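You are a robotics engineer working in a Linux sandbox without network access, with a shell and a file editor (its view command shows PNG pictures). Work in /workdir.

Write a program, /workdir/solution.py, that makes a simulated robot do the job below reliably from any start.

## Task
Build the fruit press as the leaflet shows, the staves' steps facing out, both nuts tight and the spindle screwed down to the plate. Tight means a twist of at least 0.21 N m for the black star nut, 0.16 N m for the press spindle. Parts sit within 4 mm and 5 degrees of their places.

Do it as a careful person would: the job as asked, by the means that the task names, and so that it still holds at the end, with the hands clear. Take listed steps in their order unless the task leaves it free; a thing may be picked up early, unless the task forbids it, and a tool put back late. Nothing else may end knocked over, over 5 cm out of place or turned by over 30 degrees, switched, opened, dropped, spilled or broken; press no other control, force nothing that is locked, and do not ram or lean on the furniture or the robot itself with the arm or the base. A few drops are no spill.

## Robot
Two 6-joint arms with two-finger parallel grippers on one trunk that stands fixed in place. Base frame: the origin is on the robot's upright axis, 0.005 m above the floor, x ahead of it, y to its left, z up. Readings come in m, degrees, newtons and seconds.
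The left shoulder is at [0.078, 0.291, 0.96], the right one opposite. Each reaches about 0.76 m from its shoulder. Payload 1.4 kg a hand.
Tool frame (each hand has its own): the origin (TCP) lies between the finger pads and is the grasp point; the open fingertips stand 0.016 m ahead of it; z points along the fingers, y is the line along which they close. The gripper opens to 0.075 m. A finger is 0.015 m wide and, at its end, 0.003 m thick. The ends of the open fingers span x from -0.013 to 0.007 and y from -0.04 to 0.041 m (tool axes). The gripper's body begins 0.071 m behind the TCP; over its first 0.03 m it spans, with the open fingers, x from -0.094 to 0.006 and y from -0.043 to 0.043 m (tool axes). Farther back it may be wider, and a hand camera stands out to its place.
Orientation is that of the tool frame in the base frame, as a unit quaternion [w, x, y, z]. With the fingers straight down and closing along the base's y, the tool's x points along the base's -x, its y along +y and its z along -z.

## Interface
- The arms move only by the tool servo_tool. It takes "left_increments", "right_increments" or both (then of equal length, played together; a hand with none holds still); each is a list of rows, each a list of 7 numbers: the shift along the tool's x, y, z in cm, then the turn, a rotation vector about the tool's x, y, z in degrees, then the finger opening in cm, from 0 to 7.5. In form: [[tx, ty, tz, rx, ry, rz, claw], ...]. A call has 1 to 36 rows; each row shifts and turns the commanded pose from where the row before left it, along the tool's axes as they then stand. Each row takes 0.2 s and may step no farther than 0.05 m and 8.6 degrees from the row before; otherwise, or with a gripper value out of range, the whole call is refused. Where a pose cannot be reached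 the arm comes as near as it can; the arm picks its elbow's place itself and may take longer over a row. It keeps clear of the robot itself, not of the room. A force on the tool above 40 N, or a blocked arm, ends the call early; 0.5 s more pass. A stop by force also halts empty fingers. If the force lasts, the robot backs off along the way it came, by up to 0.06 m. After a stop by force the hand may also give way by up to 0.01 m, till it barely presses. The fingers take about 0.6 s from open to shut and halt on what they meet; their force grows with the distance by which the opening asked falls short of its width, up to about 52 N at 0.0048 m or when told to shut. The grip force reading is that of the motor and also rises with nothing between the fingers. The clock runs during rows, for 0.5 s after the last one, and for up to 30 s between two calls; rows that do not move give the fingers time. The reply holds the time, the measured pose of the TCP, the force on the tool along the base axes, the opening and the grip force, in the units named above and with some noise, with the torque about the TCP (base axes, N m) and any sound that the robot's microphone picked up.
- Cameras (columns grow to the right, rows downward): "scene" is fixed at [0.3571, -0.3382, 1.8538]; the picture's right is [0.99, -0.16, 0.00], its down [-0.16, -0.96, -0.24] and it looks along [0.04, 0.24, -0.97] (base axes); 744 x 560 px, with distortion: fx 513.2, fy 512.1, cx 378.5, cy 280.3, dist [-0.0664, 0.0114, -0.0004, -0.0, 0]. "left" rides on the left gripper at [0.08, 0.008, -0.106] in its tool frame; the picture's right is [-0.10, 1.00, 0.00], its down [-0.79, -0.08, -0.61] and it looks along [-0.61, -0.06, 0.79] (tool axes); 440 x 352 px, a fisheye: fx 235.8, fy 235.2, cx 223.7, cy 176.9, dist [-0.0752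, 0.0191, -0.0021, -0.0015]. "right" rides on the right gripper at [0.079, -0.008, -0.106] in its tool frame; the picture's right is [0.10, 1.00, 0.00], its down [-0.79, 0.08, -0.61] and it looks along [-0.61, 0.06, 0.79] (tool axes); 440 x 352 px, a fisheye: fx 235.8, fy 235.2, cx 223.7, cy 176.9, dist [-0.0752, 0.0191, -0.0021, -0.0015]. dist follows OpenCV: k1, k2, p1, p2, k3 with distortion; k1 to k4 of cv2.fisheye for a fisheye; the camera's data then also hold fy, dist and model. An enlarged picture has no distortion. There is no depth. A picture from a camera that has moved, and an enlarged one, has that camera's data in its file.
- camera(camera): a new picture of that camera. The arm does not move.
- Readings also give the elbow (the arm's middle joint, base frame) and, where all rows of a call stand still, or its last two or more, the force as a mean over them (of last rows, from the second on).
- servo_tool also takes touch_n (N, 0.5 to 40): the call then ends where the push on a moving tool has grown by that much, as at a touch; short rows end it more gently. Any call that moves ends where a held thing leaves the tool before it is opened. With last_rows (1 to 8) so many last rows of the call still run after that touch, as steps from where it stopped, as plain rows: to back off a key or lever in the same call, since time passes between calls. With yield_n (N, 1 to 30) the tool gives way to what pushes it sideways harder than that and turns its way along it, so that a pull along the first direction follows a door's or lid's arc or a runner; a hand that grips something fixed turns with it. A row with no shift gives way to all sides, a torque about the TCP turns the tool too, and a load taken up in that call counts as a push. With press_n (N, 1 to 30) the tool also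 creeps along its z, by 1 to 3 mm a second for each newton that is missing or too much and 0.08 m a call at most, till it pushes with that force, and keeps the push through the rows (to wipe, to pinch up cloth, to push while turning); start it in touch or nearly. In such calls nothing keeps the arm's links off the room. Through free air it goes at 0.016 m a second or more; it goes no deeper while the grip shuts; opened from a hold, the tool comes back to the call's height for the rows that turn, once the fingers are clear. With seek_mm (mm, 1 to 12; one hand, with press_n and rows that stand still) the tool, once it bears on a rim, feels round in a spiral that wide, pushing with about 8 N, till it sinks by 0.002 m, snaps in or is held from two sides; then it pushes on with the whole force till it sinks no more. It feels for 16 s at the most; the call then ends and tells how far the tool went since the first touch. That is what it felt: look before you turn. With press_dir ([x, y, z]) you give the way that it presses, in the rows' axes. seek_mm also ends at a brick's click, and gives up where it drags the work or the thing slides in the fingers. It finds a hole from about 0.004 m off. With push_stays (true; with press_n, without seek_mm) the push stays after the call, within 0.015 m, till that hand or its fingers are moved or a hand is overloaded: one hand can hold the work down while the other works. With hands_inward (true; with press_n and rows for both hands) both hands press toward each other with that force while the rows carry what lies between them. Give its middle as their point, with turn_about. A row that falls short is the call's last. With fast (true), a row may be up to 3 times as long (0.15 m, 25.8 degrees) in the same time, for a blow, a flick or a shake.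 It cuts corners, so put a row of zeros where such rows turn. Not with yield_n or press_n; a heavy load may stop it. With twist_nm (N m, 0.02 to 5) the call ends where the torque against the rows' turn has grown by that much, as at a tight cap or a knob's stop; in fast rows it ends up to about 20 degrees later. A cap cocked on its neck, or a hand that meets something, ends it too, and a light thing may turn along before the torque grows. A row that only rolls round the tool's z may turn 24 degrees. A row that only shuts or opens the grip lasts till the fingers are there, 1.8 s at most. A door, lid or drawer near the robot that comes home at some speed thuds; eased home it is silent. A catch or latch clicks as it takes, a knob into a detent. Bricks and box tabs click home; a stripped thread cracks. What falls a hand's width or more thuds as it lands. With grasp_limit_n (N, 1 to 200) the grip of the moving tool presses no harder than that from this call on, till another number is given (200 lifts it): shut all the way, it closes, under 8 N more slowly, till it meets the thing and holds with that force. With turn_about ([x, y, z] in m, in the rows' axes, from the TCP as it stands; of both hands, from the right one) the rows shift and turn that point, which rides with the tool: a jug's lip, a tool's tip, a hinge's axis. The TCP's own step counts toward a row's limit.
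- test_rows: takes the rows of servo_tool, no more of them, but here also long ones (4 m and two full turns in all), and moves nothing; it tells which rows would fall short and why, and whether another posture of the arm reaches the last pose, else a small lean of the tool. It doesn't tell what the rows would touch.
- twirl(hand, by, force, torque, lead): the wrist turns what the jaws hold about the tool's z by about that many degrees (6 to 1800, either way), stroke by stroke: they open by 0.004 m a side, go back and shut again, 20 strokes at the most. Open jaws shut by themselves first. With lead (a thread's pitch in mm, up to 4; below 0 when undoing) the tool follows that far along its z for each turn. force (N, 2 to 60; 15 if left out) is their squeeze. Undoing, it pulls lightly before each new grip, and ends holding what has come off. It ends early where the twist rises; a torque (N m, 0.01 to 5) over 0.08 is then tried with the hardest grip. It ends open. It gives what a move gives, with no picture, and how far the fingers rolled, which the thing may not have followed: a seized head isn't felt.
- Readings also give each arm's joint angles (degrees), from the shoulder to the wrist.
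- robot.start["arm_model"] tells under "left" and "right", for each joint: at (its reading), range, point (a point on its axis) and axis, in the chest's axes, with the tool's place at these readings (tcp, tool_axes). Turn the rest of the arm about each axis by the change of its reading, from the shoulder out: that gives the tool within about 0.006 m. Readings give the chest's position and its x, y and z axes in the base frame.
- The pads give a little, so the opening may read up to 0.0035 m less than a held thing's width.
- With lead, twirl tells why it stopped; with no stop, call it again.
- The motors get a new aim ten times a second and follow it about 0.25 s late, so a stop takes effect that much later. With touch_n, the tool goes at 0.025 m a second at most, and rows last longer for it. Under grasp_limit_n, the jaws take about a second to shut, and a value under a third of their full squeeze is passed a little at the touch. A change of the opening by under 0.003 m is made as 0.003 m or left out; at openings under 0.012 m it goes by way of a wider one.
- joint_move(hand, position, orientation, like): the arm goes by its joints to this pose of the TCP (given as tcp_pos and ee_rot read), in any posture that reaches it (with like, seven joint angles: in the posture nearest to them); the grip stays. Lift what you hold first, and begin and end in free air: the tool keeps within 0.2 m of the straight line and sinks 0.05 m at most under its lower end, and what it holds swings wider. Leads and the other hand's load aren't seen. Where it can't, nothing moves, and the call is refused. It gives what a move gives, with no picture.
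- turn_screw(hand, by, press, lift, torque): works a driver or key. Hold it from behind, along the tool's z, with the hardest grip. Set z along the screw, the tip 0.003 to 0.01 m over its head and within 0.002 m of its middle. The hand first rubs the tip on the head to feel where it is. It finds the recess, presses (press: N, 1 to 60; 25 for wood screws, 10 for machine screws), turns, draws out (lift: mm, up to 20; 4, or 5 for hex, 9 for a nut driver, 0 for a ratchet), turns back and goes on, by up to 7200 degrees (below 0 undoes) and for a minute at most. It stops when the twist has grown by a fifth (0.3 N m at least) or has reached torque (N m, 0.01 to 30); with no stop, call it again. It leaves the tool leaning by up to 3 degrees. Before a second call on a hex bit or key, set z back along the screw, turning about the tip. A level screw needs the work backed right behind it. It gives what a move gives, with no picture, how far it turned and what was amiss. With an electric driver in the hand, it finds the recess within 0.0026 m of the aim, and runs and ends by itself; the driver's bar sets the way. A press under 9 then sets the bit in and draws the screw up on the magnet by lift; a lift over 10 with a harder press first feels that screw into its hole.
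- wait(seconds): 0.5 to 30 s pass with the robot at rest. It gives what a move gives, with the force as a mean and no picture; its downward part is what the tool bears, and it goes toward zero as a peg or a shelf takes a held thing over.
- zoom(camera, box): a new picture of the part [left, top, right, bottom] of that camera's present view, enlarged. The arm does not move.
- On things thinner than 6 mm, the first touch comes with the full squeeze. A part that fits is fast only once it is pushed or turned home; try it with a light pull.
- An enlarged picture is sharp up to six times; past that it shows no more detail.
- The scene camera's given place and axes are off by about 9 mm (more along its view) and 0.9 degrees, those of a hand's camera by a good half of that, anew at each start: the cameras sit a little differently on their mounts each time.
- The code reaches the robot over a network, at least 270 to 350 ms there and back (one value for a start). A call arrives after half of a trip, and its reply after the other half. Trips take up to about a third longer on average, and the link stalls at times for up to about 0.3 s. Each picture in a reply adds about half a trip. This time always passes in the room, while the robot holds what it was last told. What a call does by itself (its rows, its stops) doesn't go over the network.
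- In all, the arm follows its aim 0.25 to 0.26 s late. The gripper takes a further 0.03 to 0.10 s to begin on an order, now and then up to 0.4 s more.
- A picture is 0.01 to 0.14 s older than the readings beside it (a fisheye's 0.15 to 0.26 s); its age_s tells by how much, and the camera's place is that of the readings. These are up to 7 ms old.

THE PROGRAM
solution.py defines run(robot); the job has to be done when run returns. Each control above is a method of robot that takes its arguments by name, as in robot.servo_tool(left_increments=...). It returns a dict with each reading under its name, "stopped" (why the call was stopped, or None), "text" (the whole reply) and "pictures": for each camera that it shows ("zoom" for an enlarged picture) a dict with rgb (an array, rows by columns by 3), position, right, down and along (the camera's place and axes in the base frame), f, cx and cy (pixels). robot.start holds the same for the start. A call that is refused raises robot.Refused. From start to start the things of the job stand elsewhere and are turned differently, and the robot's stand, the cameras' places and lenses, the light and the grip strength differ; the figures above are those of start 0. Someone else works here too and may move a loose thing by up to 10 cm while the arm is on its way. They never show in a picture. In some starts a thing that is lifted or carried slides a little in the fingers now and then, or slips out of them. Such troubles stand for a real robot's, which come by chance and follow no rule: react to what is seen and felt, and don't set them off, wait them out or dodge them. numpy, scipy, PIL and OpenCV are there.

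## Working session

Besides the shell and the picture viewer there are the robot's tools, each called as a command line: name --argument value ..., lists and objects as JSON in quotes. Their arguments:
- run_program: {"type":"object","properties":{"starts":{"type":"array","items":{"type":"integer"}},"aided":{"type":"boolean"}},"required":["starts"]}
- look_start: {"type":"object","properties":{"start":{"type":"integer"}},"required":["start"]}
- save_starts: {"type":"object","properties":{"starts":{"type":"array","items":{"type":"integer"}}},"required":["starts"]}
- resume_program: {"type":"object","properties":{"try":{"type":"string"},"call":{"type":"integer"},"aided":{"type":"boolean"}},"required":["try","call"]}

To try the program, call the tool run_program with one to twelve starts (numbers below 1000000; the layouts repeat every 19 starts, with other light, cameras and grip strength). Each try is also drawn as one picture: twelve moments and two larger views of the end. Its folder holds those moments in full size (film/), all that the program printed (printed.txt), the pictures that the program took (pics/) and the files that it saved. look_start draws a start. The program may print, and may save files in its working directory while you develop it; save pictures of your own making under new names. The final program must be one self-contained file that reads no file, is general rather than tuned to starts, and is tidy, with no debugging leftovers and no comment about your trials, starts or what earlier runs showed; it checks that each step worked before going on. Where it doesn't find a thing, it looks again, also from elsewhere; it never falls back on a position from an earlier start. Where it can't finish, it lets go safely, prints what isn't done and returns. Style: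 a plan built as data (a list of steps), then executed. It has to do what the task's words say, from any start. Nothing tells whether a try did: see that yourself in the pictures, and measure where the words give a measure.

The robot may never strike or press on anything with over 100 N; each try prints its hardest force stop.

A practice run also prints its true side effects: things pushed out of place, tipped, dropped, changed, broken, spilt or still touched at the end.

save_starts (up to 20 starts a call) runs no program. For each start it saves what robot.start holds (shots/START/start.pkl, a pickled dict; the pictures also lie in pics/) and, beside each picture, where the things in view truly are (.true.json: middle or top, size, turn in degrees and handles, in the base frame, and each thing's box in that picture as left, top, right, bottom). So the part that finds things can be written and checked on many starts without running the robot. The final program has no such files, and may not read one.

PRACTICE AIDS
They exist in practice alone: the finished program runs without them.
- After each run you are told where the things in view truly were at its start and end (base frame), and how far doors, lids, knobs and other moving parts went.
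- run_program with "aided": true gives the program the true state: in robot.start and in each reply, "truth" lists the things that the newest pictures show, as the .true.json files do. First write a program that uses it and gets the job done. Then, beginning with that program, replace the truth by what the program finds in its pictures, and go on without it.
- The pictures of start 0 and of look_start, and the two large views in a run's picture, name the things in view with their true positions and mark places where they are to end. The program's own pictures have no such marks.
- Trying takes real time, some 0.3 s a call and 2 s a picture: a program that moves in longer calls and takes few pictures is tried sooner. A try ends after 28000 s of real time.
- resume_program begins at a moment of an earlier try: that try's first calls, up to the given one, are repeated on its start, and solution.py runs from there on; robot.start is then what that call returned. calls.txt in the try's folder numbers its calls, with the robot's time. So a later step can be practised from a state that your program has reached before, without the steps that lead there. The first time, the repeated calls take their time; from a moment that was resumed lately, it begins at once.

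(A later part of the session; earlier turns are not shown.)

```bash
cd /workdir; ./tr 046 220 14
```

```text
== 1024 real 4528 cpu 140 MB 424
[1744 3189] The press is built.
== 1025 real 4829 cpu 209 MB 435
[1900 3362] The press is built.
== 1026 real 2267 cpu 151 MB 334
[835 1292] TROUBLE the steel hoop on the staves steps the steel hoop is not where it was expected insert:318, fetch:182, take:169, pick_up:76, reach_for:36, see:53]
   1x[856 1336] searched [ 0.67 -0.31 0.78] 2 []
[900 1410] TROUBLE the steel hoop on the staves steps stopped in row 7 (right hand): the held thing left the tool insert:318, fetch:182, take:169, pick_up:79, lift2:10, lift:210, glide:204, follow:178, send:160]
   1x[920 1439] searched [ 0.47 -0.59 0.78] 2 []
[943 1476] TROUBLE the steel hoop on the staves steps stopped in row 5 (right hand): the held thing left the tool insert:318, fetch:185, come:200, move:59, travel:194, follow:178, send:160]
   1x[964 1510] searched [ 0.53 -0.53 0.78] 2 []
[975 1527] TROUBLE the steel hoop on the staves steps the steel hoop is not where it was expected insert:318, fetch:182, take:169, pick_up:76, reach_for:36, see:53]
   1x[994 1555] searched [ 0.48 -0.55 0.78] 2 []
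[1005 1572] TROUBLE the steel hoop on the staves steps the steel hoop is not where it was expected insert:318, fetch:182, take:169, pick_up:76, reach_for:36, see:53]
   1x[1024 1600] searched [ 0.48 -0.55 0.78] 2 []
[1035 1616] TROUBLE the steel hoop on the staves steps the steel hoop is not where it was expected insert:318, fetch:182, take:169, pick_up:76, reach_for:36, see:53]
   1x[1054 1644] searched [ 0.48 -0.55 0.78] 2 []
[1065 1661] TROUBLE the steel hoop on the staves steps the steel hoop is not where it was expected insert:318, fetch:182, take:169, pick_up:76, reach_for:36, see:53]
   1x[1084 1689] searched [ 0.48 -0.55 0.78] 2 []
== 1027 real 2281 cpu 267 MB 347
[986 1470] TROUBLE the crossbar on the posts stopped in row 7 (left hand): the held thing left the tool insert:318, fetch:185, come:200, move:59, travel:194, follow:178, send:160]
   1x[1009 1515] searched [ 0.59 -0.04 0.78] 2 []
[1015 1515] suspect steel hoop 0.726 247.85 [ 1.89 -5.95 0. ]
[1020 1534] TROUBLE the crossbar on the posts no hand can bring the crossbar to its place insert:318, fetch:182, take:166, free_part:121]
   1x[1041 1606] searched [0.7 0.01 0.78] 2 []
[1047 1606] TROUBLE the crossbar on the posts no hand can bring the crossbar to its place insert:318, fetch:182, take:166, free_part:121]
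   1x[1066 1707] searched [0.7 0.01 0.78] 2 []
[1072 1707] TROUBLE the crossbar on the posts no hand can bring the crossbar to its place insert:318, fetch:182, take:166, free_part:121]
[1072 1707] Not done: the crossbar on the posts; the first nut on its thread; the first nut tight; the second nut on its thread; the second nut tight; the spindle in its thread; the spindle tight on the plate
== 1028 real 4879 cpu 155 MB 390
[292 459] suspect stave 0.351 60.1 [1.48 0.7 0. ]
[748 1190] TROUBLE the black hoop round the staves feet the black hoop is not where it was expected insert:318, fetch:182, take:169, pick_up:76, reach_for:36, see:53]
   1x[773 1235] searched [0.62 0.19 0.78] 2 []
[1963 3454] The press is built.
== 1029 real 5337 cpu 158 MB 374
[507 757] suspect rack 0.759 227.15 [ 0.49 -7.49 0. ]
[793 1188] TROUBLE the black hoop round the staves feet stopped in row 10 (right hand): the held thing left the tool insert:318, fetch:182, take:169, pick_up:79, lift2:10, lift:210, glide:204, follow:178, send:160]
   1x[817 1225] searched [0.51 0.31 0.78] 2 []
[918 1374] TROUBLE the steel hoop on the staves steps stopped in row 7 (right hand): the held thing left the tool insert:318, fetch:185, come:200, move:59, travel:194, follow:178, send:160]
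   1x[943 1415] searched [ 0.69 -0.45 0.78] 2 []
[2115 3540] The press is built.
== 1030 real 4439 cpu 139 MB 424
[423 670] TROUBLE stave 5 the stave is held the wrong way round insert_stave:328, insert:318, fetch:187]
[1759 3059] The press is built.
== 1031 real 5008 cpu 222 MB 444
[1878 3305] The press is built.
== 1032 real 4340 cpu 142 MB 360
[1683 3062] The press is built.
== 1033 real 5166 cpu 180 MB 440
[908 1336] suspect crossbar 0.375 106.3 [0.66 0.98 0. ]
[954 1420] TROUBLE the steel hoop on the staves steps stopped in row 9 (right hand): the held thing left the tool insert:318, fetch:182, take:169, pick_up:79, lift2:10, lift:210, glide:204, follow:178, send:160]
   1x[982 1467] searched [ 0.75 -0.19 0.78] 2 []
[1079 1618] suspect crossbar 0.425 125.35 [ 0.17 -0.34 0. ]
[1103 1669] TROUBLE the plate in the basket stopped in row 5 (right hand): the held thing left the tool insert:318, fetch:185, come:200, move:59, travel:194, follow:178, send:160]
   1x[1126 1699] searched [ 0.55 -0.49 0.78] 2 []
[2138 3624] The press is built.
== 1034 real 2836 cpu 248 MB 333
[706 1267] suspect crossbar 0.472 109.15 [-0.38 -0.68 0. ]
[1075 1832] TROUBLE the crossbar on the posts the crossbar is not where it was expected insert:318, fetch:182, take:169, pick_up:76, reach_for:36, see:53]
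   1x[1095 1871] searched [ 0.37 -0.25 0.78] 2 []
[1106 1890] TROUBLE the crossbar on the posts the crossbar is not where it was expected insert:318, fetch:182, take:169, pick_up:76, reach_for:36, see:53]
   1x[1124 1919] searched [ 0.37 -0.25 0.78] 2 []
[1135 1938] TROUBLE the crossbar on the posts the crossbar is not where it was expected insert:318, fetch:182, take:169, pick_up:76, reach_for:36, see:53]
   1x[1153 1968] searched [ 0.37 -0.25 0.78] 2 []
[1164 1987] TROUBLE the crossbar on the posts the crossbar is not where it was expected insert:318, fetch:182, take:169, pick_up:76, reach_for:36, see:53]
   1x[1182 2016] searched [ 0.37 -0.25 0.78] 2 []
[1193 2035] TROUBLE the crossbar on the posts the crossbar is not where it was expected insert:318, fetch:182, take:169, pick_up:76, reach_for:36, see:53]
   1x[1211 2065] searched [ 0.37 -0.25 0.78] 2 []
[1222 2084] TROUBLE the crossbar on the posts the crossbar is not where it was expected insert:318, fetch:182, take:169, pick_up:76, reach_for:36, see:53]
   1x[1240 2114] searched [ 0.37 -0.25 0.78] 2 []
[1251 2133] TROUBLE the crossbar on the posts the crossbar is not where it was expected insert:318, fetch:182, take:169, pick_up:76, reach_for:36, see:53]
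== 2003 real 5732 cpu 217 MB 407
[412 819] TROUBLE stave 1 the stave is not where it was expected insert_stave:328, insert:318, fetch:182, take:169, pick_up:76, reach_for:36, see:53]
   1x[433 864] searched [0.45 0.04 0.79] 2 []
[439 864] suspect stave 0.148 76.45 [ 0.27 -0.36 0. ]
[443 881] suspect nut 0.277 79.0 [-0.4 -1.65 0. ]
   1x[463 907] searched [ 0.47 -0. 0.79] 2 []
[1225 2103] TROUBLE the crossbar on the posts stopped in row 5 (left hand): the held thing left the tool insert:318, fetch:185, come:200, move:59, travel:194, follow:178, send:160]
   1x[1249 2151] searched [ 0.45 -0.1 0.79] 2 []
[2208 4118] The press is built.
```

```bash
cd /workdir; wc -l src/*; cat tr; cat lr; cat ov.py | head -40
```

```text
   205 src/a_geom.py
   175 src/b_models.py
   438 src/c_vision.py
    83 src/d_kin.py
   280 src/e_arm.py
   394 src/f_plan.py
   105 src/g_find.py
   382 src/h_world.py
   343 src/i_skills.py
   129 src/j_screw.py
   121 src/k_reach.py
   102 src/z_main.py
  2757 total
#!/bin/bash
for d in runs/$1_*; do echo "== ${d#*start} $(grep CHECKPOINT $d/log.txt | tail -1 | cut -d' ' -f5-)"; grep "TROUBLE\|suspect\|searched\|built\|Not done\|REFUSED\|Traceback\|INJECT\|!!" $d/log.txt | grep -v "!!.*left the tool\|None .*stops so far" | sed "s/np.int64//g; s/np.float64//g; s/  */ /g; s/ in its pocket, step outward//; s/; the commanded pose is now the measured one//g; s/\['run:[0-9]*', //; s/'//g" | awk '/searched/{n++; s=$0; next} {if(n) print "   " n "x" s; n=0; print} END{if(n) print "   " n "x" s}' | cut -c1-${2:-170} | head -${3:-14}; done
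#!/bin/bash
# lr dir from to [exclusions]
awk -v a=$2 -v b=$3 '{n=substr($1,2)+0} n>=a&&n<=b' runs/$1/log.txt | grep -v "cand\|nudge\|None .*stops so far${4:+\\|$4}" | sed 's/np.int64//g; s/np.float64//g; s/  */ /g; s/\[ /[/g; s/\(\.[0-9][0-9]\)[0-9]*/\1/g; s/^\[\([0-9]*\) [0-9]*\]/\1/' | cut -c1-150 | awk '/^[0-9]* fit /{f=$0; sub(/.*fit/,"",f); n++; next} {print $0 (n?" |" n "x" f:""); n=0}'
"""stack overlay sheets: ov.py RUN name-prefix..."""
import sys,glob,cv2,numpy as np
ims=[]
for a in sys.argv[2:]:
    im=cv2.imread(sorted(glob.glob(f'/workdir/runs/{sys.argv[1]}/o/{a}*'))[0]); w=im.shape[1]; n=max(1,int(np.ceil(w/420-.01)))
    for r in range(int(np.ceil(im.shape[0]/420))):
        hh=im.shape[0]//int(np.ceil(im.shape[0]/420))
        ims+=[i for i in (im[r*hh:(r+1)*hh,k*(w//n):(k+1)*(w//n)] for k in range(n)) if i.mean()>3]
cols=min(3,len(ims)); H=max(i.shape[0] for i in ims); o=np.zeros((H*-(-len(ims)//cols),420*cols,3),np.uint8)
for k,i in enumerate(ims): o[k//cols*H:k//cols*H+i.shape[0],k%cols*420:k%cols*420+i.shape[1]]=i
cv2.imwrite('/workdir/v/a.png',o)
```

```bash
cd /workdir; cat src/i_skills.py
```

```text
# ---------------------------------------------------------------- handling the parts

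def holding(arm, T):
    """The tool's pose when what it holds has the pose T."""
    return T @ inv(arm.held.local)


def roomiest_opening(world, arm, thing, T, width):
    """How far to open the fingers round a thing so that they stay clear of both it and its neighbours."""
    others = [other for other in world.things if other not in (thing, world.table)]
    q = arm.solve(np.array([T, shifted(T, 0.02 * Z)]))
    gaps = np.minimum(np.array([12, 9, 7, 5, 3, 1.8]) * MM, (WIDE_OPEN - width) / 2)
    return width + 2 * max(gaps, key=lambda gap: min(gap, clearance(arm, q, others, width + 2 * gap).min() + 0.001) + gap / 5)


def flat_axes(T):
    """Level axes, the second of which is the line along which the fingers close."""
    closing = unit(T[:3, 1] * (1, 1, 0))
    return np.array([np.cross(closing, Z), closing, Z]).T


def grasps_that_fit(arm, kind):
    """The grasps that the fingers' present opening allows."""
    return (kind.widths - 0.0045 < arm.width) & (arm.width < kind.widths + 0.003) & (arm.width > 0.0012) & (kind.costs < PASSING)


def reach_for(world, arm, thing, number):
    """Bring the open fingers round a thing, for one of its grasps."""
    grasp, width = thing.kind.grasps[number], thing.kind.widths[number]
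    if room(thing.skin(), [Shadow(world.other(arm))], enough=0.1) < 0.08:
        world.make_way(world.other(arm))
    arm.grip(roomiest_opening(world, arm, thing, thing.T @ grasp, width))
    world.move(arm, arm.solve(shifted(thing.T @ grasp, 0.04 * Z)))
    if not see(world, [arm.eye, world.eye], thing):
        raise Mistaken(f"the {thing.kind.name} is the other way round")
    axes, gap = flat_axes(thing.T @ grasp), (arm.opening - width) / 2 / MM
    arm.settle(shifted(thing.T @ grasp, 0.03 * Z), tolerance((3, gap / 3, 8), 2, axes))
    arm.glide(shifted(thing.T @ grasp, 0.002 * Z))
    world.look([arm.eye], [thing], 0.004)
    arm.settle(thing.T @ grasp, tolerance((2, 1.3, 1.6), 2, axes))


def see(world, eyes, thing, mm=2, degrees=5):
    """Find a loose thing again near where it is believed to be; gives whether it is the way round that was believed."""
    world.may_have_moved(thing, mm, degrees)
    quality = world.look(eyes, [thing], max((4 + 1.5 * mm) * MM, 1.5 * world.belief.doubt(eyes[0].frame, world.level)), 1 + mm)
    if world.turned_round(eyes, thing):
        return False
    if quality < SEEN_FIT[0]:
        world.forget(thing)
        raise Trouble(f"the {thing.kind.name} is not where it was expected")
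    world.keep_on_table(thing)
    COMPARE(world, [thing])  # DEV
    return True


def take_hold(world, arm, thing, skew=0.7):
    """Shut the fingers on a thing, which then rides with the tool; one that stood askew turns to lie flat on the pads."""
    kind, opening = thing.kind, arm.opening
    arm.grip(0, kind.squeeze)
    offs = inv(arm.tool.T) @ thing.T @ kind.grasps
    misfit = norm(offs[:, :3, 3], axis=1) + 0.015 * norm(offs[:, :3, :3] - np.eye(3), axis=(1, 2)) + ~grasps_that_fit(arm, kind)
    number = misfit.argmin()
    LOG("  gripped", kind.name, number, kind.widths[number] / MM, arm.width / MM, misfit[number])  # DEV
    if misfit[number] > 0.05:
        arm.grip(opening)
        raise Trouble(f"the fingers did not close properly on the {kind.name}")
    off = twist(offs[number]) * (1, 0, 1, 0, 1, 0)
    thing.parent, thing.local, arm.held = arm.tool, pose(off[:3], off[3:]) @ inv(kind.grasps[number]), thing
    world.belief.reset(thing, (1.5, 0.4, 1.5), (skew, 3, skew), arm.tool.T)


def pick_up(world, arm, thing, number):
    reach_for(world, arm, thing, number)
    take_hold(world, arm, thing, 0.7 + 2 * min(thing.kind.costs[number], 2))
    thing.place = None
    arm.lift()
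    inspect(world, arm, [arm.eye, world.eye], [thing], 0.008)
    COMPARE(world, [thing])  # DEV
    LOG("  in hand", twist(thing.local @ thing.kind.grasps[number]) / np.repeat([MM, DEG], 3))  # DEV


def inspect(world, arm, eyes, bodies, reach, slide=1.0, regions=None):
    """See how the held thing sits in the fingers, allowing for ever larger slides."""
    before, best = world.belief.save(), (0, None)
    for slide, reach, tries in ((slide, reach, 2), (5, 0.016, 8), (14, 0.025, 20)):
        world.belief.loosen(arm.held, min(slide, 6) * np.array([1.5, 0.2, 1.5]), slide * np.array([0.5, 3, 0.5]), arm.tool.T)
        best = max(best, (world.look(eyes, bodies, reach, tries, regions), world.belief.save()), key=first)
        world.belief.restore(before)
        if best[0] > FAIR_FIT:
            break
    if best[0] < POOR_FIT:
        raise Trouble(f"the {arm.held.kind.name} does not sit in the fingers")
    world.belief.restore(best[1])


def let_go(world, arm, T, parent):
    """Open the fingers, taking the held thing to be at T from now on."""
    thing = arm.held
    opening = roomiest_opening(world, arm, thing, arm.tool.T, arm.width + 0.001)
    thing.put(T, parent)
    arm.held = None
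    arm.relax()
    arm.grip(opening)
    world.belief.reset(thing, 0.5, 0)


def put_down(world, arm, wish=None, shun=None):
    thing, T = arm.held, place_aside(world, arm, wish, shun)
    world.move(arm, arm.solve(holding(arm, shifted(T, 0.04 * Z))))
    with contextlib.suppress(Trouble):
        inspect(world, arm, [arm.eye, world.eye], [thing], 0.008)
    if not can_hold_at(world, arm, [T]):
        raise Trouble(f"the {thing.kind.name} has slid in the fingers")
    arm.glide(holding(arm, shifted(T, 0.01 * Z)))
    arm.settle(holding(arm, shifted(T, 0.008 * Z)), tolerance(4, (1, 1, 3)), thing.local[:3, 3])
    arm.glide(shifted(arm.tool.T, (T[2, 3] - thing.T[2, 3] - 0.007) * Z), 0.003, learn=False)
    let_go(world, arm, shifted(T, (thing.T - T)[:3, 3] * (1, 1, 0)), world.level)
    arm.lift()
    see(world, [arm.eye, world.eye], thing)


def can_hold_at(world, arm, places):
    """Whether the hand can bring the held part to some poses, as it now sits in the fingers."""
    q = arm.solve(holding(arm, np.array(places)))
    return in_range(q) and clearance(arm, q, world.obstacles(arm), arm.width).min() > -0.004


def set_down_here(world, arm):
    """Lower the held part onto whatever lies beneath it, and let go."""
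    thing, drops = arm.held, np.arange(0, 0.3, 0.002)
    gaps = room(thing.skin() - drops[:, None, None] * Z, world.obstacles(arm))
    arm.glide(shifted(arm.tool.T, -drops[np.argmax(gaps < min(gaps[0], 0) - 0.002)] * Z), 0.004, learn=False)
    let_go(world, arm, thing.T, world.level)


def easiest_grasp(world, thing):
    """The arm and the number of the grasp."""
    costs = pick_costs(world, thing)
    if costs.min() == np.inf:
        raise Trouble(f"no hand can get at the {thing.kind.name}")
    k, number = np.unravel_index(costs.argmin(), costs.shape)
    return world.arms[k], number


def set_aside(world, thing, shun):
    """Move a loose part away from some points."""
    arm, number = easiest_grasp(world, thing)
    thing.vacated.append(thing.T[:3, 3])
    pick_up(world, arm, thing, number)
    put_down(world, arm, shun=shun)


def take(world, kind, goals, moves, bias):
    """Get a part in hand so that it can go to one of the goals, and make the moves there; gives the last carry."""
    def plan_for(parts):
        return plan_carry(world, parts, goals, moves, bias)

    for _ in range(8):
        if not world.loose(kind):
            raise Hopeless(f"no {kind.name} is to be seen")
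        carry = plan_for(world.loose(kind))
        if carry is None:
            free_part(world, min(world.loose(kind), key=lambda thing: world.reach(thing.centre())), plan_for)
            continue
        with contextlib.suppress(Mistaken):
            pick_up(world, carry.arm, carry.thing, carry.grasp)
            if carry.goal is not None and can_hold_at(world, carry.arm, [UPRIGHT, *moves] @ carry.to):
                return carry
            if carry.goal is not None:
                same_lean = np.arange(len(kind.grasps)) % len(LEANS) == carry.grasp % len(LEANS)
                bias = bias + 1.5 * np.concatenate([same_lean * (arm is carry.arm) for arm in world.arms])
            put_down(world, carry.arm, carry.to if carry.goal is None else None)
    raise Trouble(f"the {kind.name} does not come to hand")


def fetch(world, kind, places, shifts, bias=0.0):
    """Bring a part to the first of some shifts from one of its places, held so that it can go to all of them."""
    bias = bias + np.tile(np.where(kind.costs < MAKESHIFT, 0, np.inf), 2)
    carry = take(world, kind, world.base.T @ places, [pose(world.base.T[:3, :3] @ shift) for shift in shifts], bias)
    carry.thing.place = Frame(places[carry.goal], world.base)
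    fitting = Fitting(world, carry.arm, carry.thing)
    fitting.come(fitting.tool_at(shifts[0]))
    if world.turned_round(fitting.eyes, carry.thing):
        raise Mistaken(f"the {kind.name} is held the wrong way round")
    return fitting


class Fitting:
    """A hand at work on a part at its place on the press, watched by all cameras."""

    def __init__(self, world, arm, thing):
        self.world, self.arm, self.thing, self.off = world, arm, thing, thing.off
        self.eyes = [arm.eye, world.eye]

    def come(self, T, postures=()):
        world, arm = self.world, self.arm
        world.move(arm, arm.solve(T))
        self.eyes = world.watch(arm, self.thing.T[:3, 3] - 0.02 * Z, postures)
        world.belief.loosen(world.base, (0.3, 0.3, 0), (0, 0, 0.1))
        self.look(0.008)

    def tool_at(self, shift):
        return holding(self.arm, self.world.base.T @ shifted(self.thing.place.local, shift))

    def look(self, reach, slide=1.0):
        thing, world = self.thing, self.world
        near = np.vstack([thing.kind.skin * (1.1, 1.1, 0.9), thing.kind.skin - 0.025 * Z, 0.045 * np.array([X, Y, -X, -Y])])
        regions = [near[near[:, 0] * side > 0.03] for side in (-1, 1)] if thing.kind is BAR else [near]
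        regions = [apply(thing.T, points) for points in regions]
        bodies = [thing, *(world.fitted(BAR) if thing.kind is SPINDLE else [world.base])]
        if self.arm.held:
            inspect(world, self.arm, self.eyes, bodies, reach, slide, regions)
        elif world.look(self.eyes, bodies, reach, 3, regions) < POOR_FIT:
            raise Trouble(f"the {thing.kind.name} is not where it should be")
        if thing.kind is STAVE and abs(self.off()[2]) < 0.008:  # this deep, its foot can only be in the pocket
            world.belief.observe(world.belief.link(thing, world.base)[:2], -self.off()[:2], 0.0015)
        LOG("  seen", self.off() / np.repeat([MM, DEG], 3), world.belief.doubt(thing, bodies[1]) / MM)  # DEV
        COMPARE(world, [thing])  # DEV

    def line_up(self, height, mm, degrees):
        """Hold the part just over a height, so that a dip of the shoulder alone brings it there in line."""
        arm, place = self.arm, self.thing.place.T
        if not can_hold_at(self.world, arm, [place, shifted(place, (height + 0.008) * Z)]):
            raise Trouble(f"the {self.thing.kind.name} has slid in the fingers")
        if norm(self.off()[:2]) > 0.012 or norm(self.off()[3:]) > 6 * DEG:
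            arm.glide(self.tool_at(max(self.off()[2], height + 0.02) * Z))
        arm.glide(self.tool_at((height + 0.008) * Z))
        for attempt in range(4):
            foot = self.thing.local[:3, 3]
            way, lift = arm.swing(foot)
            weight = tolerance((mm, mm, 2.5), degrees, np.array([X, Y, way]).T)
            over = arm.chain(arm.toward(self.tool_at(height * Z)) + 0.005 * lift)[6] @ inv(arm.chain(arm.q)[6]) @ arm.tool.T
            if attempt and norm(weight @ arm.miss(over, foot)) < 1.5:
                break
            arm.settle(over, weight, foot)
            self.look(0.003, 0.1)

    def dip(self, height):
        """Lower the part to a height with the shoulder alone, which keeps it from wandering."""
        for extra in (0.002, 0.006):
            if self.off()[2] > height + 0.002:
                lift = self.arm.swing(self.thing.local[:3, 3])[1]
                self.arm.follow(self.arm.q - np.linspace(0.002, self.off()[2] - height + extra, 7)[:, None] * lift, learn=False)
                LOG("  dipped", self.off() / np.repeat([MM, DEG], 3))  # DEV

    def work_down(self, height):
        """Lower the part to a height, circling a little where it catches; gives whether it got there."""
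        caught = 0
        while caught < 4:
            before = self.off()[2]
            self.arm.glide(self.tool_at(max(before - 0.02, height - 0.002 - 0.003 * caught) * Z), 0.003, False, 0.0018 * caught)
            LOG("  pushed", caught, self.off() / np.repeat([MM, DEG], 3))  # DEV
            self.look(0.006)
            if self.off()[2] < height + 0.0028:
                return True
            caught = caught + 1 if self.off()[2] > before - 0.005 else 0
        return False

    def lower(self, gates, degrees, end=0.0):
        """Bring the part down through some narrow gates, each a height and the play there (mm)."""
        for _ in range(5):
            for height, mm in gates:
                self.line_up(height * MM, mm, degrees)
                self.dip(max((height - 7) * MM, end))
            if self.work_down(end):
                return
            self.arm.glide(self.tool_at((gates[0][0] + 15) * MM * Z), 0.004, False)
            self.look(0.008)
        raise Trouble(f"the {self.thing.kind.name} does not go into its place")

    def release(self, height=0.0):
        world, thing, off = self.world, self.thing, self.off()
        let_go(world, self.arm, thing.place.T @ yawed(off[5], (*off[:2], height)), world.base)
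        world.belief.reset(thing, 1, (1, 1, 2))

    def leave(self):
        """Set the part right within its play and let go of it; take it again if it doesn't stay so."""
        arm, thing = self.arm, self.thing
        for again in (True, True, False):
            for _ in range(3):
                if norm(self.off()[:2]) > 0.0016 or not thing.sits_well(3.5, 2.5):
                    arm.settle(self.tool_at(0.0012 * Z), tolerance((0.8, 0.8, 1.2), 1.2), thing.local[:3, 3], 5)
                    self.look(0.003, 0.3)
            self.release()
            self.look(0.005)
            if thing.sits_well(2.8, 3.5) or not again:
                break
            take_hold(self.world, arm, thing)
            self.look(0.005)
        arm.lift()
        if not thing.sits_well():
            raise Trouble(f"the {thing.kind.name} does not sit well")


def free_places_of(world, step):
    taken = [thing.place.local[:3, 3] for thing in world.fitted(step.kind)]
    return np.array([T for T in step.places if all(norm(place - T[:3, 3]) > 0.03 for place in taken)])


def push_back(world, thing):
    """Set a part right without lifting it."""
    arm, number = easiest_grasp(world, thing)
    reach_for(world, arm, thing, number)
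    take_hold(world, arm, thing)
    fitting = Fitting(world, arm, thing)
    fitting.look(0.005)
    fitting.leave()


def insert(world, step, bias=0.0):
    """Lower a part into its place; one that has shifted under later parts is only pushed back."""
    shifted_ones = [thing for thing in world.loose(step.kind) if thing.place and thing.sits_well(15, 20)]
    if shifted_ones and any(world.fitted(later) for later in list(world.steps)[list(world.steps).index(step.kind) + 1:]):
        return push_back(world, shifted_ones[0])
    fitting = fetch(world, step.kind, free_places_of(world, step), [(step.gates[0][0] + 25) * MM * Z], bias)
    fitting.lower(step.gates, step.degrees)
    return fitting.leave()


def insert_stave(world, step):
    pull = plan_base_shift(world, free_places_of(world, step))
    if pull:
        pull_base(world, *pull)
    costs = filling_costs(world, STAVE, world.base.T @ free_places_of(world, step), LIFT)
    insert(world, step, costs[:, None] - costs.min())


def slide_in(world, step):
    """Set the part down before its place and push it in."""
    before = -0.024 * Y
    fitting = fetch(world, step.kind, step.places, [before + 0.04 * Z, before])
    arm = fitting.arm
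    arm.glide(fitting.tool_at(before + 0.006 * Z))
    arm.settle(fitting.tool_at(before + 0.003 * Z), tolerance(2, 2), fitting.thing.local[:3, 3])
    for push in (0.002, 0.004, 0.006, 0.008):
        arm.glide(fitting.tool_at(push * (Y - Z)), 0.003, learn=False)
        fitting.look(0.005)
        if norm(fitting.off()[:3]) < 0.0028:
            break
    fitting.leave()
```

```bash
cd /workdir; cat src/h_world.py
```

```text
# ---------------------------------------------------------------- what is known of the room

STOCK = [(RACK, 1), (BAR, 1), (PLATE, 1), (HOLDER, 1), (BLACK_HOOP, 1), (STAVE, 8), (CUP, 1), (STEEL_HOOP, 1),
         (SPINDLE, 1), (NUT, 2)]
SEEN_FIT = (0.5, 0.38)  # the least agreement of a thing that is there: on the table, and in the shade of the press


class World:
    """The arms, cameras and things, with one joint belief about where they all are."""

    def __init__(self, robot, plan):
        self.robot, self.belief = robot, Belief()
        self.steps = {step.kind: step for step in plan if step.places is not None}
        self.last_seen, self.surveyed = [], False
        self.arms = [Arm(robot, hand, self.belief) for hand in HANDS]
        self.eye = Eye(robot, "scene", Frame(camera_pose(robot.start["pictures"]["scene"])))
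        self.belief.loosen(self.eye.frame, (7, 7, 14), 0.7)
        self.level = Frame(pose(0.74 * Z))
        self.things = [Thing(TRUNK, pose(), None)]
        self.table = self.base = self.leaflet = None
        self.parking = {arm: self.parking_posture(arm) for arm in self.arms}

    def parking_posture(self, arm):
        """A folded posture, turned outward till the arm hides little from the scene camera."""
        postures = np.array([(yaw * np.sign(arm.root.T[1, 3]), -22, 100, 70, 0, 0) for yaw in (60, 80, 100, 115, 130)]) * DEG
        spots, lens = grid(np.linspace(0.25, 0.8, 8), np.linspace(-0.65, 0.55, 14), [0.75]), self.eye.frame.T[:3, 3]
        lines = (spots + np.linspace(0, 1, 25)[:, None, None] * (lens - spots)).reshape(-1, 3)
        hidden = [(cdist(lines, balls) < BALL_RADIUS).any(1).sum() for balls in arm.balls(arm.chain(postures), WIDE_OPEN)]
        return postures[np.argmin(hidden + 3 * np.arange(len(postures)))]

    def loose(self, kind):
        return [thing for thing in self.things if thing.kind is kind and thing.parent is self.level]

    def fitted(self, kind):
        return [thing for thing in self.things if thing.kind is kind and thing.parent is self.base]

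    def at_rest(self):
        return [thing for thing in self.things if all(thing is not arm.held for arm in self.arms)]

    def reach(self, point):
        return min(norm((point - arm.root.T[:3, 3])[:2]) for arm in self.arms)

    def other(self, arm):
        return self.arms[arm is self.arms[0]]

    def obstacles(self, arm):
        return [thing for thing in self.things if thing is not arm.held]

    def move(self, arm, q, alone=False):
        """Bring an arm to a posture, parking the other one first if it is in the way."""
        other = self.other(arm)
        way = route(arm, q, [*self.obstacles(arm), Shadow(other)])
        if not alone and (way is None or clearance(arm, q, [Shadow(other)]) < 0.015) and self.make_way(other):
            way = route(arm, q, [*self.obstacles(arm), Shadow(other)])
        if way is None:
            raise Blocked(f"the {arm.hand} arm finds no free way")
        arm.travel(way)
        if np.abs(arm.q - q).max() > 6 * DEG:
            raise Stopped(f"the {arm.hand} arm did not get where it was sent")

    def make_way(self, arm, alone=True):
        """Park an arm; gives whether it had to move."""
        away = norm(arm.q - self.parking[arm]) > 0.1 and not arm.held
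        if away:
            self.move(arm, self.parking[arm], alone)
        return away

    def move_any(self, options, alone=False):
        """Make the first of some moves (arm, posture) for which there is a way; gives its arm, or None."""
        for arm, q in itertools.islice(options, 8):
            with contextlib.suppress(Blocked):
                self.move(arm, q, alone)
                return arm
        return None

    def park(self):
        for arm in sorted(self.arms, key=lambda arm: -arm.tool.T[2, 3]):
            self.make_way(arm, alone=False)

    def pictures(self, eyes, points, margin=0.012):
        views = [view for view in (eye.at(points, margin) for eye in eyes) if view]
        for view in views:
            view.blockers = [body for arm in self.arms for body in arm.bodies]
        return views

    def frozen(self, views):
        """Make views independent of the arms' further moves."""
        blockers = [Frame(inv(self.level.T) @ body.T, self.level, body.mesh) for arm in self.arms for body in arm.bodies]
        for view in views:
            view.camera, view.blockers = Frame(inv(self.level.T) @ view.camera.T, self.level), blockers
        return views

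    def look(self, eyes, bodies, reach=0.006, tries=1, regions=None):
        """Take pictures of some things and update the belief; gives how well the worst of them agrees."""
        regions = regions or [np.vstack([body.skin() for body in bodies])]
        views = [view for points in regions for view in self.pictures(eyes, points, 0.006 + reach)]
        return best_fit(self.belief, views, bodies, self.things, reach, tries)

    def hidden(self, target, place, blockers):
        """The share of the lines of sight to the surroundings of a point that are cut off."""
        ends = target + 0.015 * np.array([X, Y, -X, -Y, Z, 3 * Z])[:, None]
        lines = ends + np.linspace(0.045, max(norm(place - target) - 0.06, 0.05), 30)[:, None] * unit(place - ends)
        return (room(lines, blockers, enough=0.005) < 0.002).mean()

    def peer(self, target, arms, distance, avoid=()):
        """Bring the camera of the handiest arm to where it looks down on a point, away from earlier viewpoints."""
        options = []
        for arm in arms:
            for q, place in zip(*viewpoints(arm, target, self.obstacles(arm), distance * np.array([1, 1.3, 1.7]), (-40, 0, 40))):
                way = unit(place - target)
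                again = sum(np.exp(-norm(way - unit(old - target)) ** 2 / 0.3) for old in avoid)
                options.append((awkwardness(q) + 4 * norm(place - target) + 0.2 * norm(q - arm.q) + 3 * again - 3 * way[2], arm, q, place))
        options.sort(key=first)
        return self.move_any((arm, q) for _, arm, q, place in options if self.hidden(target + 0.04 * Z, place, self.things) < 0.5)

    def watch(self, arm, target, postures=()):
        """Have the other hand's camera see where an arm works from the side; gives the cameras to use."""
        other, own = self.other(arm), unit(arm.eye.frame.T[:3, 3] - target)
        blockers, busy = [*self.obstacles(arm), Shadow(arm, 0)], Shadow(arm, 0.06, postures)

        def cost(place):
            return 3 * (unit(place - target) @ own) ** 4 + 4 * norm(place - target)

        q, places = viewpoints(other, target, [*self.things, busy], (0.24, 0.3, 0.38, 0.48, 0.6), (-40, 0, 40))
        costs = np.array([cost(place) for place in places]) + 0.5 * awkwardness(q) + 0.05 * norm(q - other.q, axis=1)
        options = sorted((costs[k] + 3 * self.hidden(target, places[k], blockers), k) for k in np.argsort(costs)[:120])
        here = other.eye.frame.T[:3, 3]
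        staying = cost(here) + 3 * self.hidden(target, here, blockers) - 0.5
        if not other.eye.faces(target) or clearance(other, other.q, [busy]) < -0.01:
            staying = np.inf
        moves = [(other, q[k]) for total, k in options[:7] if total < staying]
        self.move_any(moves + [(other, self.parking[other])] * bool(staying == np.inf), alone=True)
        LOG("  watch", staying, options[:1], norm(other.eye.frame.T[:3, 3] - target), unit(other.eye.frame.T[:3, 3] - target) @ own)  # DEV
        return [arm.eye, other.eye, self.eye]

    def work_area(self, round_point=None, radius=0.24):
        points = apply(self.table.T, grid(np.linspace(-0.36, 0.15, 18), np.linspace(-0.64, 0.64, 44), [0.0, 0.09]))
        return points if round_point is None else points[norm((points - round_point)[:, :2], axis=1) < radius]

    def locate_base(self, evidence, table, frame, height_doubt):
        """Move a frame that carries the base till the base agrees with the scene camera's pictures."""
        best = 0, self.belief.save()
        guesses = [guess for start in range(0, 360, 90)
                   for guess in evidence.candidates(BASE, [UPRIGHT], 2, table, (start + np.arange(0, 90, 7.5)) * DEG)]
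        for _, T in sorted(guesses, key=first, reverse=True):
            frame.put(shifted(T, (frame.T - T)[2, 3] * Z), frame.parent)
            before = self.belief.reset(frame, (15, 15, height_doubt), (0, 0, 5)).save()
            best = max(best, (self.look([self.eye], [self.base], 0.025, 2), self.belief.save()), key=first)
            self.belief.restore(before)
            if best[0] > GOOD_FIT:
                break
        self.belief.restore(best[1])
        if best[0] < POOR_FIT:
            raise Trouble("the press's base is nowhere to be seen")

    def find_furniture(self):
        for arm in self.arms:
            arm.travel([displaced(arm, arm.q, 0.1 * Z), self.parking[arm]])
        evidence = Evidence([self.eye.zoom((0, 0), self.eye.size)], self.level.T[2, 3])
        table = evidence.table()
        self.base = Thing(BASE, shifted(self.level.T, 1.8 * MM * Z), self.level)
        self.locate_base(evidence, table, self.level, 12)
        self.table = Thing(BENCH, shifted(table, (self.level.T - table)[2, 3] * Z), self.level)
        self.things[1:] = [self.base, self.table]
        views = self.frozen(evidence.views)
        yaws = bearing(table[:3, 0]) + np.arange(-130, -49, 5) * DEG
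        guesses = [shifted(T, (self.level.T - T)[2, 3] * Z) for _, T in evidence.candidates(LEAFLET, [UPRIGHT], 3, table, yaws)]
        self.leaflet = max((self.try_pose(LEAFLET, T, views, 0.04) for T in guesses), key=lambda option: option[0].quality)[1]
        self.things.append(self.leaflet)

    def try_pose(self, kind, T, views, reach, tilt=0.0, instead=None):
        """Fit a supposed thing, maybe instead of a known one, to frozen views, leaving the belief alone."""
        thing, belief = Thing(kind, T, self.level), Belief()
        turn = min(reach / kind.mesh.radius / DEG, 25)
        belief.loosen(thing, (reach / MM, reach / MM, tilt), (tilt, tilt, turn), pose(thing.centre()))
        for view in views:
            belief.loosen(view.camera, 0, 0.05 / norm(view.camera.T[:3, 3] - T[:3, 3]))
        return fit(belief, views, [thing], [other for other in self.things if other is not instead], reach, 160)[thing], thing

    def ways_round(self, kind, T, views, tilt, instead=None):
        """Fit a supposed thing as given, and then in the ways round that look much the same."""
        others = [T @ flip for flip in kind.flips if (T @ flip)[2, 2] > -0.7]
        return [self.try_pose(kind, turned, views, 0.004, tilt, instead) for turned in (T, *others)]

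    def turned_round(self, eyes, thing):
        """Whether new pictures show a part the other way round than believed; the belief is put right."""
        if not thing.kind.flips:
            return False
        options = self.ways_round(thing.kind, thing.T, self.frozen(self.pictures(eyes, thing.skin())), 2, thing)
        result, likeliest = max(options, key=lambda option: support(option[0]))
        LOG("  ways round", [round(support(option[0])) for option in options])  # DEV
        if support(result) < 1.1 * max(support(options[0][0]), 10):
            return False
        thing.put(likeliest.T, thing.parent)
        self.belief.reset(thing, 1.5, 2, pose(thing.centre()))
        return True

    def missing(self, kind):
        return dict(STOCK)[kind] - sum(thing.kind is kind for thing in self.things)

    def seats(self, kind):
        """The poses in which a kind of part can stand in its rack or holder, or sit on the press."""
        places = self.base.T @ self.steps[kind].places[::1 + kind.turns // 24 * 23] if kind in self.steps else []
        return [*[thing.T @ seat for thing in self.things for seat in SEATS.get((kind, thing.kind), ())], *places]

    def keep_on_table(self, thing):
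        sunk = self.table.T[2, 3] - apply(thing.T, thing.mesh.points)[:, 2].min()
        thing.put(shifted(thing.T, max(sunk - 0.5 * MM, 0) * Z), thing.parent)

    def classify(self, thing):
        """Count a part as fitted if it sits at one of its places on the press, and else as loose."""
        if thing.kind in self.steps:
            self.keep_on_table(thing)
            step, local = self.steps[thing.kind], inv(self.base.T) @ thing.T
            thing.place = Frame(min(step.places, key=lambda T: norm(twist(inv(T) @ local) * np.repeat([1, 0.01], 3))), self.base)
            fitted = thing.sits_well(thread=step.thread)
            thing.put(thing.T, self.base if fitted else self.level)
            thing.tight = thing.tight and thing.sits_well()

    def fit_table(self, views):
        self.things.remove(self.table)
        self.table.local = self.try_pose(BENCH, self.table.T, views, 0.03)[1].local
        self.things.append(self.table)

    def clear_views(self, views, thing, most=6):
        """The views that show a supposed thing best, from different sides."""
        skin, options, chosen = thing.skin(), [], []
        for view in views:
            uv = view.project(skin)
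            if view.inside(uv).mean() > 0.5:
                others = [body for body in (*self.things, *view.blockers) if body is not self.table and view.overlap(body, thing)]
                depth = apply(inv(view.camera.T), skin)[:, 2]
                shown = (view.inside(uv) & (Rendering(view, others).cast(uv)[1] > depth)).mean()
                options.append([shown * np.sqrt(min(view.f / depth.mean(), 2000)), unit(view.camera.T[:3, 3] - skin[0]), view])
        while options and len(chosen) < most:
            options.sort(key=first)
            _, way, view = options.pop()
            chosen.append(view)
            for option in options:
                option[0] *= 1 - 0.8 * np.exp(-norm(option[1] - way) ** 2 / 0.1)
        return chosen

    def recognise(self, kind, T, views, evidence):
        """Fit a supposed thing; gives its merit, from edges and colours, and the thing."""
        views = self.clear_views(views, Thing(kind, T, None))
        tilt = 0 if T[2, 2] > 0.99 and T[2, 3] < self.level.T[2, 3] + MM else 7
        options = [self.try_pose(kind, T, views, 0.007, tilt)]
        for turn in (45, 90, 135) if kind is STAVE and not tilt else ():
            if max(result.quality for result, _ in options) < GOOD_FIT:
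                options.append(self.try_pose(kind, T @ yawed(turn * DEG), views, 0.007))
        T = max(options, key=lambda option: option[0].quality)[1].T
        result, thing = max(self.ways_round(kind, T, views, tilt), key=lambda option: support(option[0]))
        colour = evidence.score(kind, thing.T)
        LOG("   cand", kind.name, T[:3, 3], round(T[2, 2], 1), colour, *result)  # DEV
        return (result.count > 25) * min(result.quality, (result.quality + colour) * 0.62), thing

    def take_stock(self, views, thorough=False):
        """Add the missing things that frozen views show: upright, fallen or, if thorough, lying on other things."""
        evidence = Evidence(views, self.level.T[2, 3])
        evidence.explain([thing for thing in self.things if thing is not self.table], views)
        for stage, (kind, _) in itertools.product(range(2 + thorough), STOCK):
            while self.missing(kind):
                sets = tumbled(kind) if stage == 2 else [kind.rests[stage:1 + 9 * stage] or kind.rests]
                guesses = [guess for rests in sets for guess in evidence.candidates(kind, rests, self.missing(kind) + 1 + stage % 2, self.table.T)]
                guesses += sorted(((evidence.score(kind, T), T) for T in self.seats(kind)), key=first)[-self.missing(kind) - 1:]
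                options, found = [self.recognise(kind, T, views, evidence) for score, T in sorted(guesses, key=first)[-20:] if score > 0.1], []
                for merit, thing in sorted(options, key=first, reverse=True):
                    self.classify(thing)
                    if merit > FAIR_FIT and self.missing(kind) and self.plausible(thing):
                        found.append(thing)
                        self.things.append(thing)
                        self.may_have_moved(thing, 1.5, 3)
                if not found:
                    break
                evidence.explain(found, views)

    def plausible(self, thing):
        """Whether a supposed thing rests on something and isn't inside anything."""
        points = np.vstack([thing.skin(), thing.centre()])
        if thing.parent is self.base:
            return room(points, self.fitted(thing.kind)) > -0.003
        solid = [other for other in self.things if other.kind not in (BENCH, LEAFLET) and (thing.kind, other.kind) not in SEATS]
        return room(points, solid) > -0.003 and room(points, self.things) < 0.005

    def may_have_moved(self, thing, mm, degrees):
        """Add doubt about where a thing stands; only one that lies askew may also have tilted."""
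        askew = bool(thing.T[2, 2] < 0.9999)
        self.belief.loosen(thing, (mm, mm, 0.2 + askew), (2 * askew, 2 * askew, degrees), pose(thing.centre()))

    def search(self, everywhere):
        """Look for missing things round where they were last seen, and then maybe for missing parts all over the table."""
        spots = apply(self.table.T, grid((-0.29, -0.06), np.linspace(-0.5, 0.5, 6), [0.02]))
        for k, target in enumerate(self.last_seen + everywhere * sorted(spots, key=norm)):
            if not any(map(self.missing, dict(STOCK) if k < len(self.last_seen) else self.steps)):
                break
            views, places = [], []
            while len(places) < 2 and (arm := self.peer(target, self.arms, 0.33, places)):
                places.append(arm.eye.frame.T[:3, 3])
                views += self.frozen(arm.eye.tiles(self.work_area(target)))
            self.park()
            self.take_stock(views + self.frozen(self.eye.tiles(self.work_area())), thorough=True)
            LOG("  searched", target, len(places), [kind.name for kind in self.steps if self.missing(kind)])  # DEV
            CHECKPOINT(self, "search", views)  # DEV
        self.last_seen = []

    def forget(self, thing):
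        if thing is not self.base:
            self.things.remove(thing)
            self.last_seen.append(np.r_[thing.centre()[:2], self.level.T[2, 3] + 0.04])

    def check(self, things):
        """Look closely at some things that stand together, and forget those that aren't there; a lost part may cover a stand."""
        arm = self.peer(np.mean([thing.centre() for thing in things], 0), self.arms, 0.26)
        for thing in things:
            fitted = thing.parent is self.base
            self.may_have_moved(thing, *((1, 1.5) if fitted else (4, 8)))
            least = 0.25 if thing.kind in (RACK, HOLDER) and any(map(self.missing, self.steps)) else SEEN_FIT[fitted]
            if self.look([self.eye, *([arm.eye] if arm else [])], [thing, self.base][:1 + fitted], 0.008, 4) > least:
                self.classify(thing)
            else:
                self.forget(thing)
            LOG("  checked", thing.kind.name, thing in self.things, thing.parent is self.base, thing.place and thing.off() / np.repeat([MM, DEG], 3))  # DEV

    def review(self):
        """See whether everything still is where it is believed to be, and search for what isn't."""
        self.may_have_moved(self.base, 1, 0.5)
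        if self.look([self.eye], [self.base], 0.008, 2) < FAIR_FIT:
            self.park()
            self.may_have_moved(self.base, 10, 5)
            if self.look([self.eye], [self.base], 0.025, 4) < FAIR_FIT:
                self.locate_base(Evidence([self.eye.zoom((0, 0), self.eye.size)], self.level.T[2, 3]), self.table.T, self.base, 0)
        self.search(everywhere=False)
        views = self.frozen(self.eye.tiles(self.work_area()))
        for thing in [thing for thing in self.things if thing.kind in dict(STOCK)]:
            result, seen = self.try_pose(thing.kind, thing.T, views, 0.004, instead=thing)
            if result.count > 60 and (result.quality < SEEN_FIT[thing.parent is self.base] or norm(seen.centre() - thing.centre()) > 0.006):
                LOG("  suspect", thing.kind.name, *result, (seen.centre() - thing.centre()) / MM)  # DEV
                self.check([thing])
        self.search(everywhere=True)

    def calibrate(self, arm):
        """Learn where a hand's camera sits and how far the joints' readings are off; gives views of the table."""
        for opening, reach in ((WIDE_OPEN, 0.014), (0.025, 0.004), (WIDE_OPEN, 0.003)):
            arm.grip(opening)
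            tips = np.vstack([apply(finger.T, finger.mesh.points[:16]) for finger in arm.fingers])
            best_fit(self.belief, [arm.eye.at(tips, 0.015)], arm.fingers, [arm.tool], reach, 3 if reach > 0.01 else 1)
        target, seen, views = apply(self.base.T, (0, -0.01, 0.07)), [], []
        for attempt in range(10):
            q, place = viewpoints(arm, target, [*self.things, Shadow(self.other(arm), 0.04)], (0.33, 0.42, 0.52), (-50, 0, 50) if seen else (0,))
            high = arm.balls(arm.chain(q), WIDE_OPEN)[..., 2].min(1) > self.base.T[2, 3] + (0.24 if len(seen) > 2 else 0.28)
            q, place = q[high], place[high]
            fresh = cdist(q * [1.5, 1, 1, 1.5, 1.5, 0.6], np.array(seen) * [1.5, 1, 1, 1.5, 1.5, 0.6]).min(1) if seen else -np.abs(q[:, 4:]).sum(1)
            self.move_any((arm, posture) for posture in q[np.argsort(awkwardness(q) + 2 * norm(place - target, axis=1) - fresh)])
            seen.append(arm.q)
            reach = np.clip(2 * self.belief.doubt(self.base, arm.eye.frame), 0.006, 0.05)
            quality = self.look([arm.eye], [self.base], reach, 8)
            LOG("  cal", arm.hand, arm.q / DEG, reach / MM, quality, arm.offsets() / DEG)  # DEV
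            if attempt > 2 and quality > POOR_FIT:
                views.append(self.frozen(arm.eye.tiles(self.work_area(target, 0.36))))
            if len(views) == 3:
                return sum(views, [])
        raise Trouble(f"the {arm.hand} hand's camera does not recognise the base")

    def survey(self):
        self.find_furniture()
        views = []
        for arm in self.arms:
            views += self.calibrate(arm)
            side = np.sign((inv(self.table.T) @ arm.root.T)[1, 3] - (inv(self.table.T) @ self.other(arm).root.T)[1, 3])
            for aside in (0.2, 0.38):
                target = apply(self.table.T, (-0.2, (inv(self.table.T) @ self.base.T)[1, 3] + aside * side, 0.03))
                if self.peer(target, [arm], 0.34):
                    views += self.frozen(arm.eye.tiles(self.work_area(target)))
            self.park()
        self.look([self.eye], [self.base])
        views += self.frozen(self.eye.tiles(self.work_area()))
        CHECKPOINT(self, "survey", views)  # DEV
        self.fit_table(views)
        self.take_stock(views)
        self.surveyed = True
```

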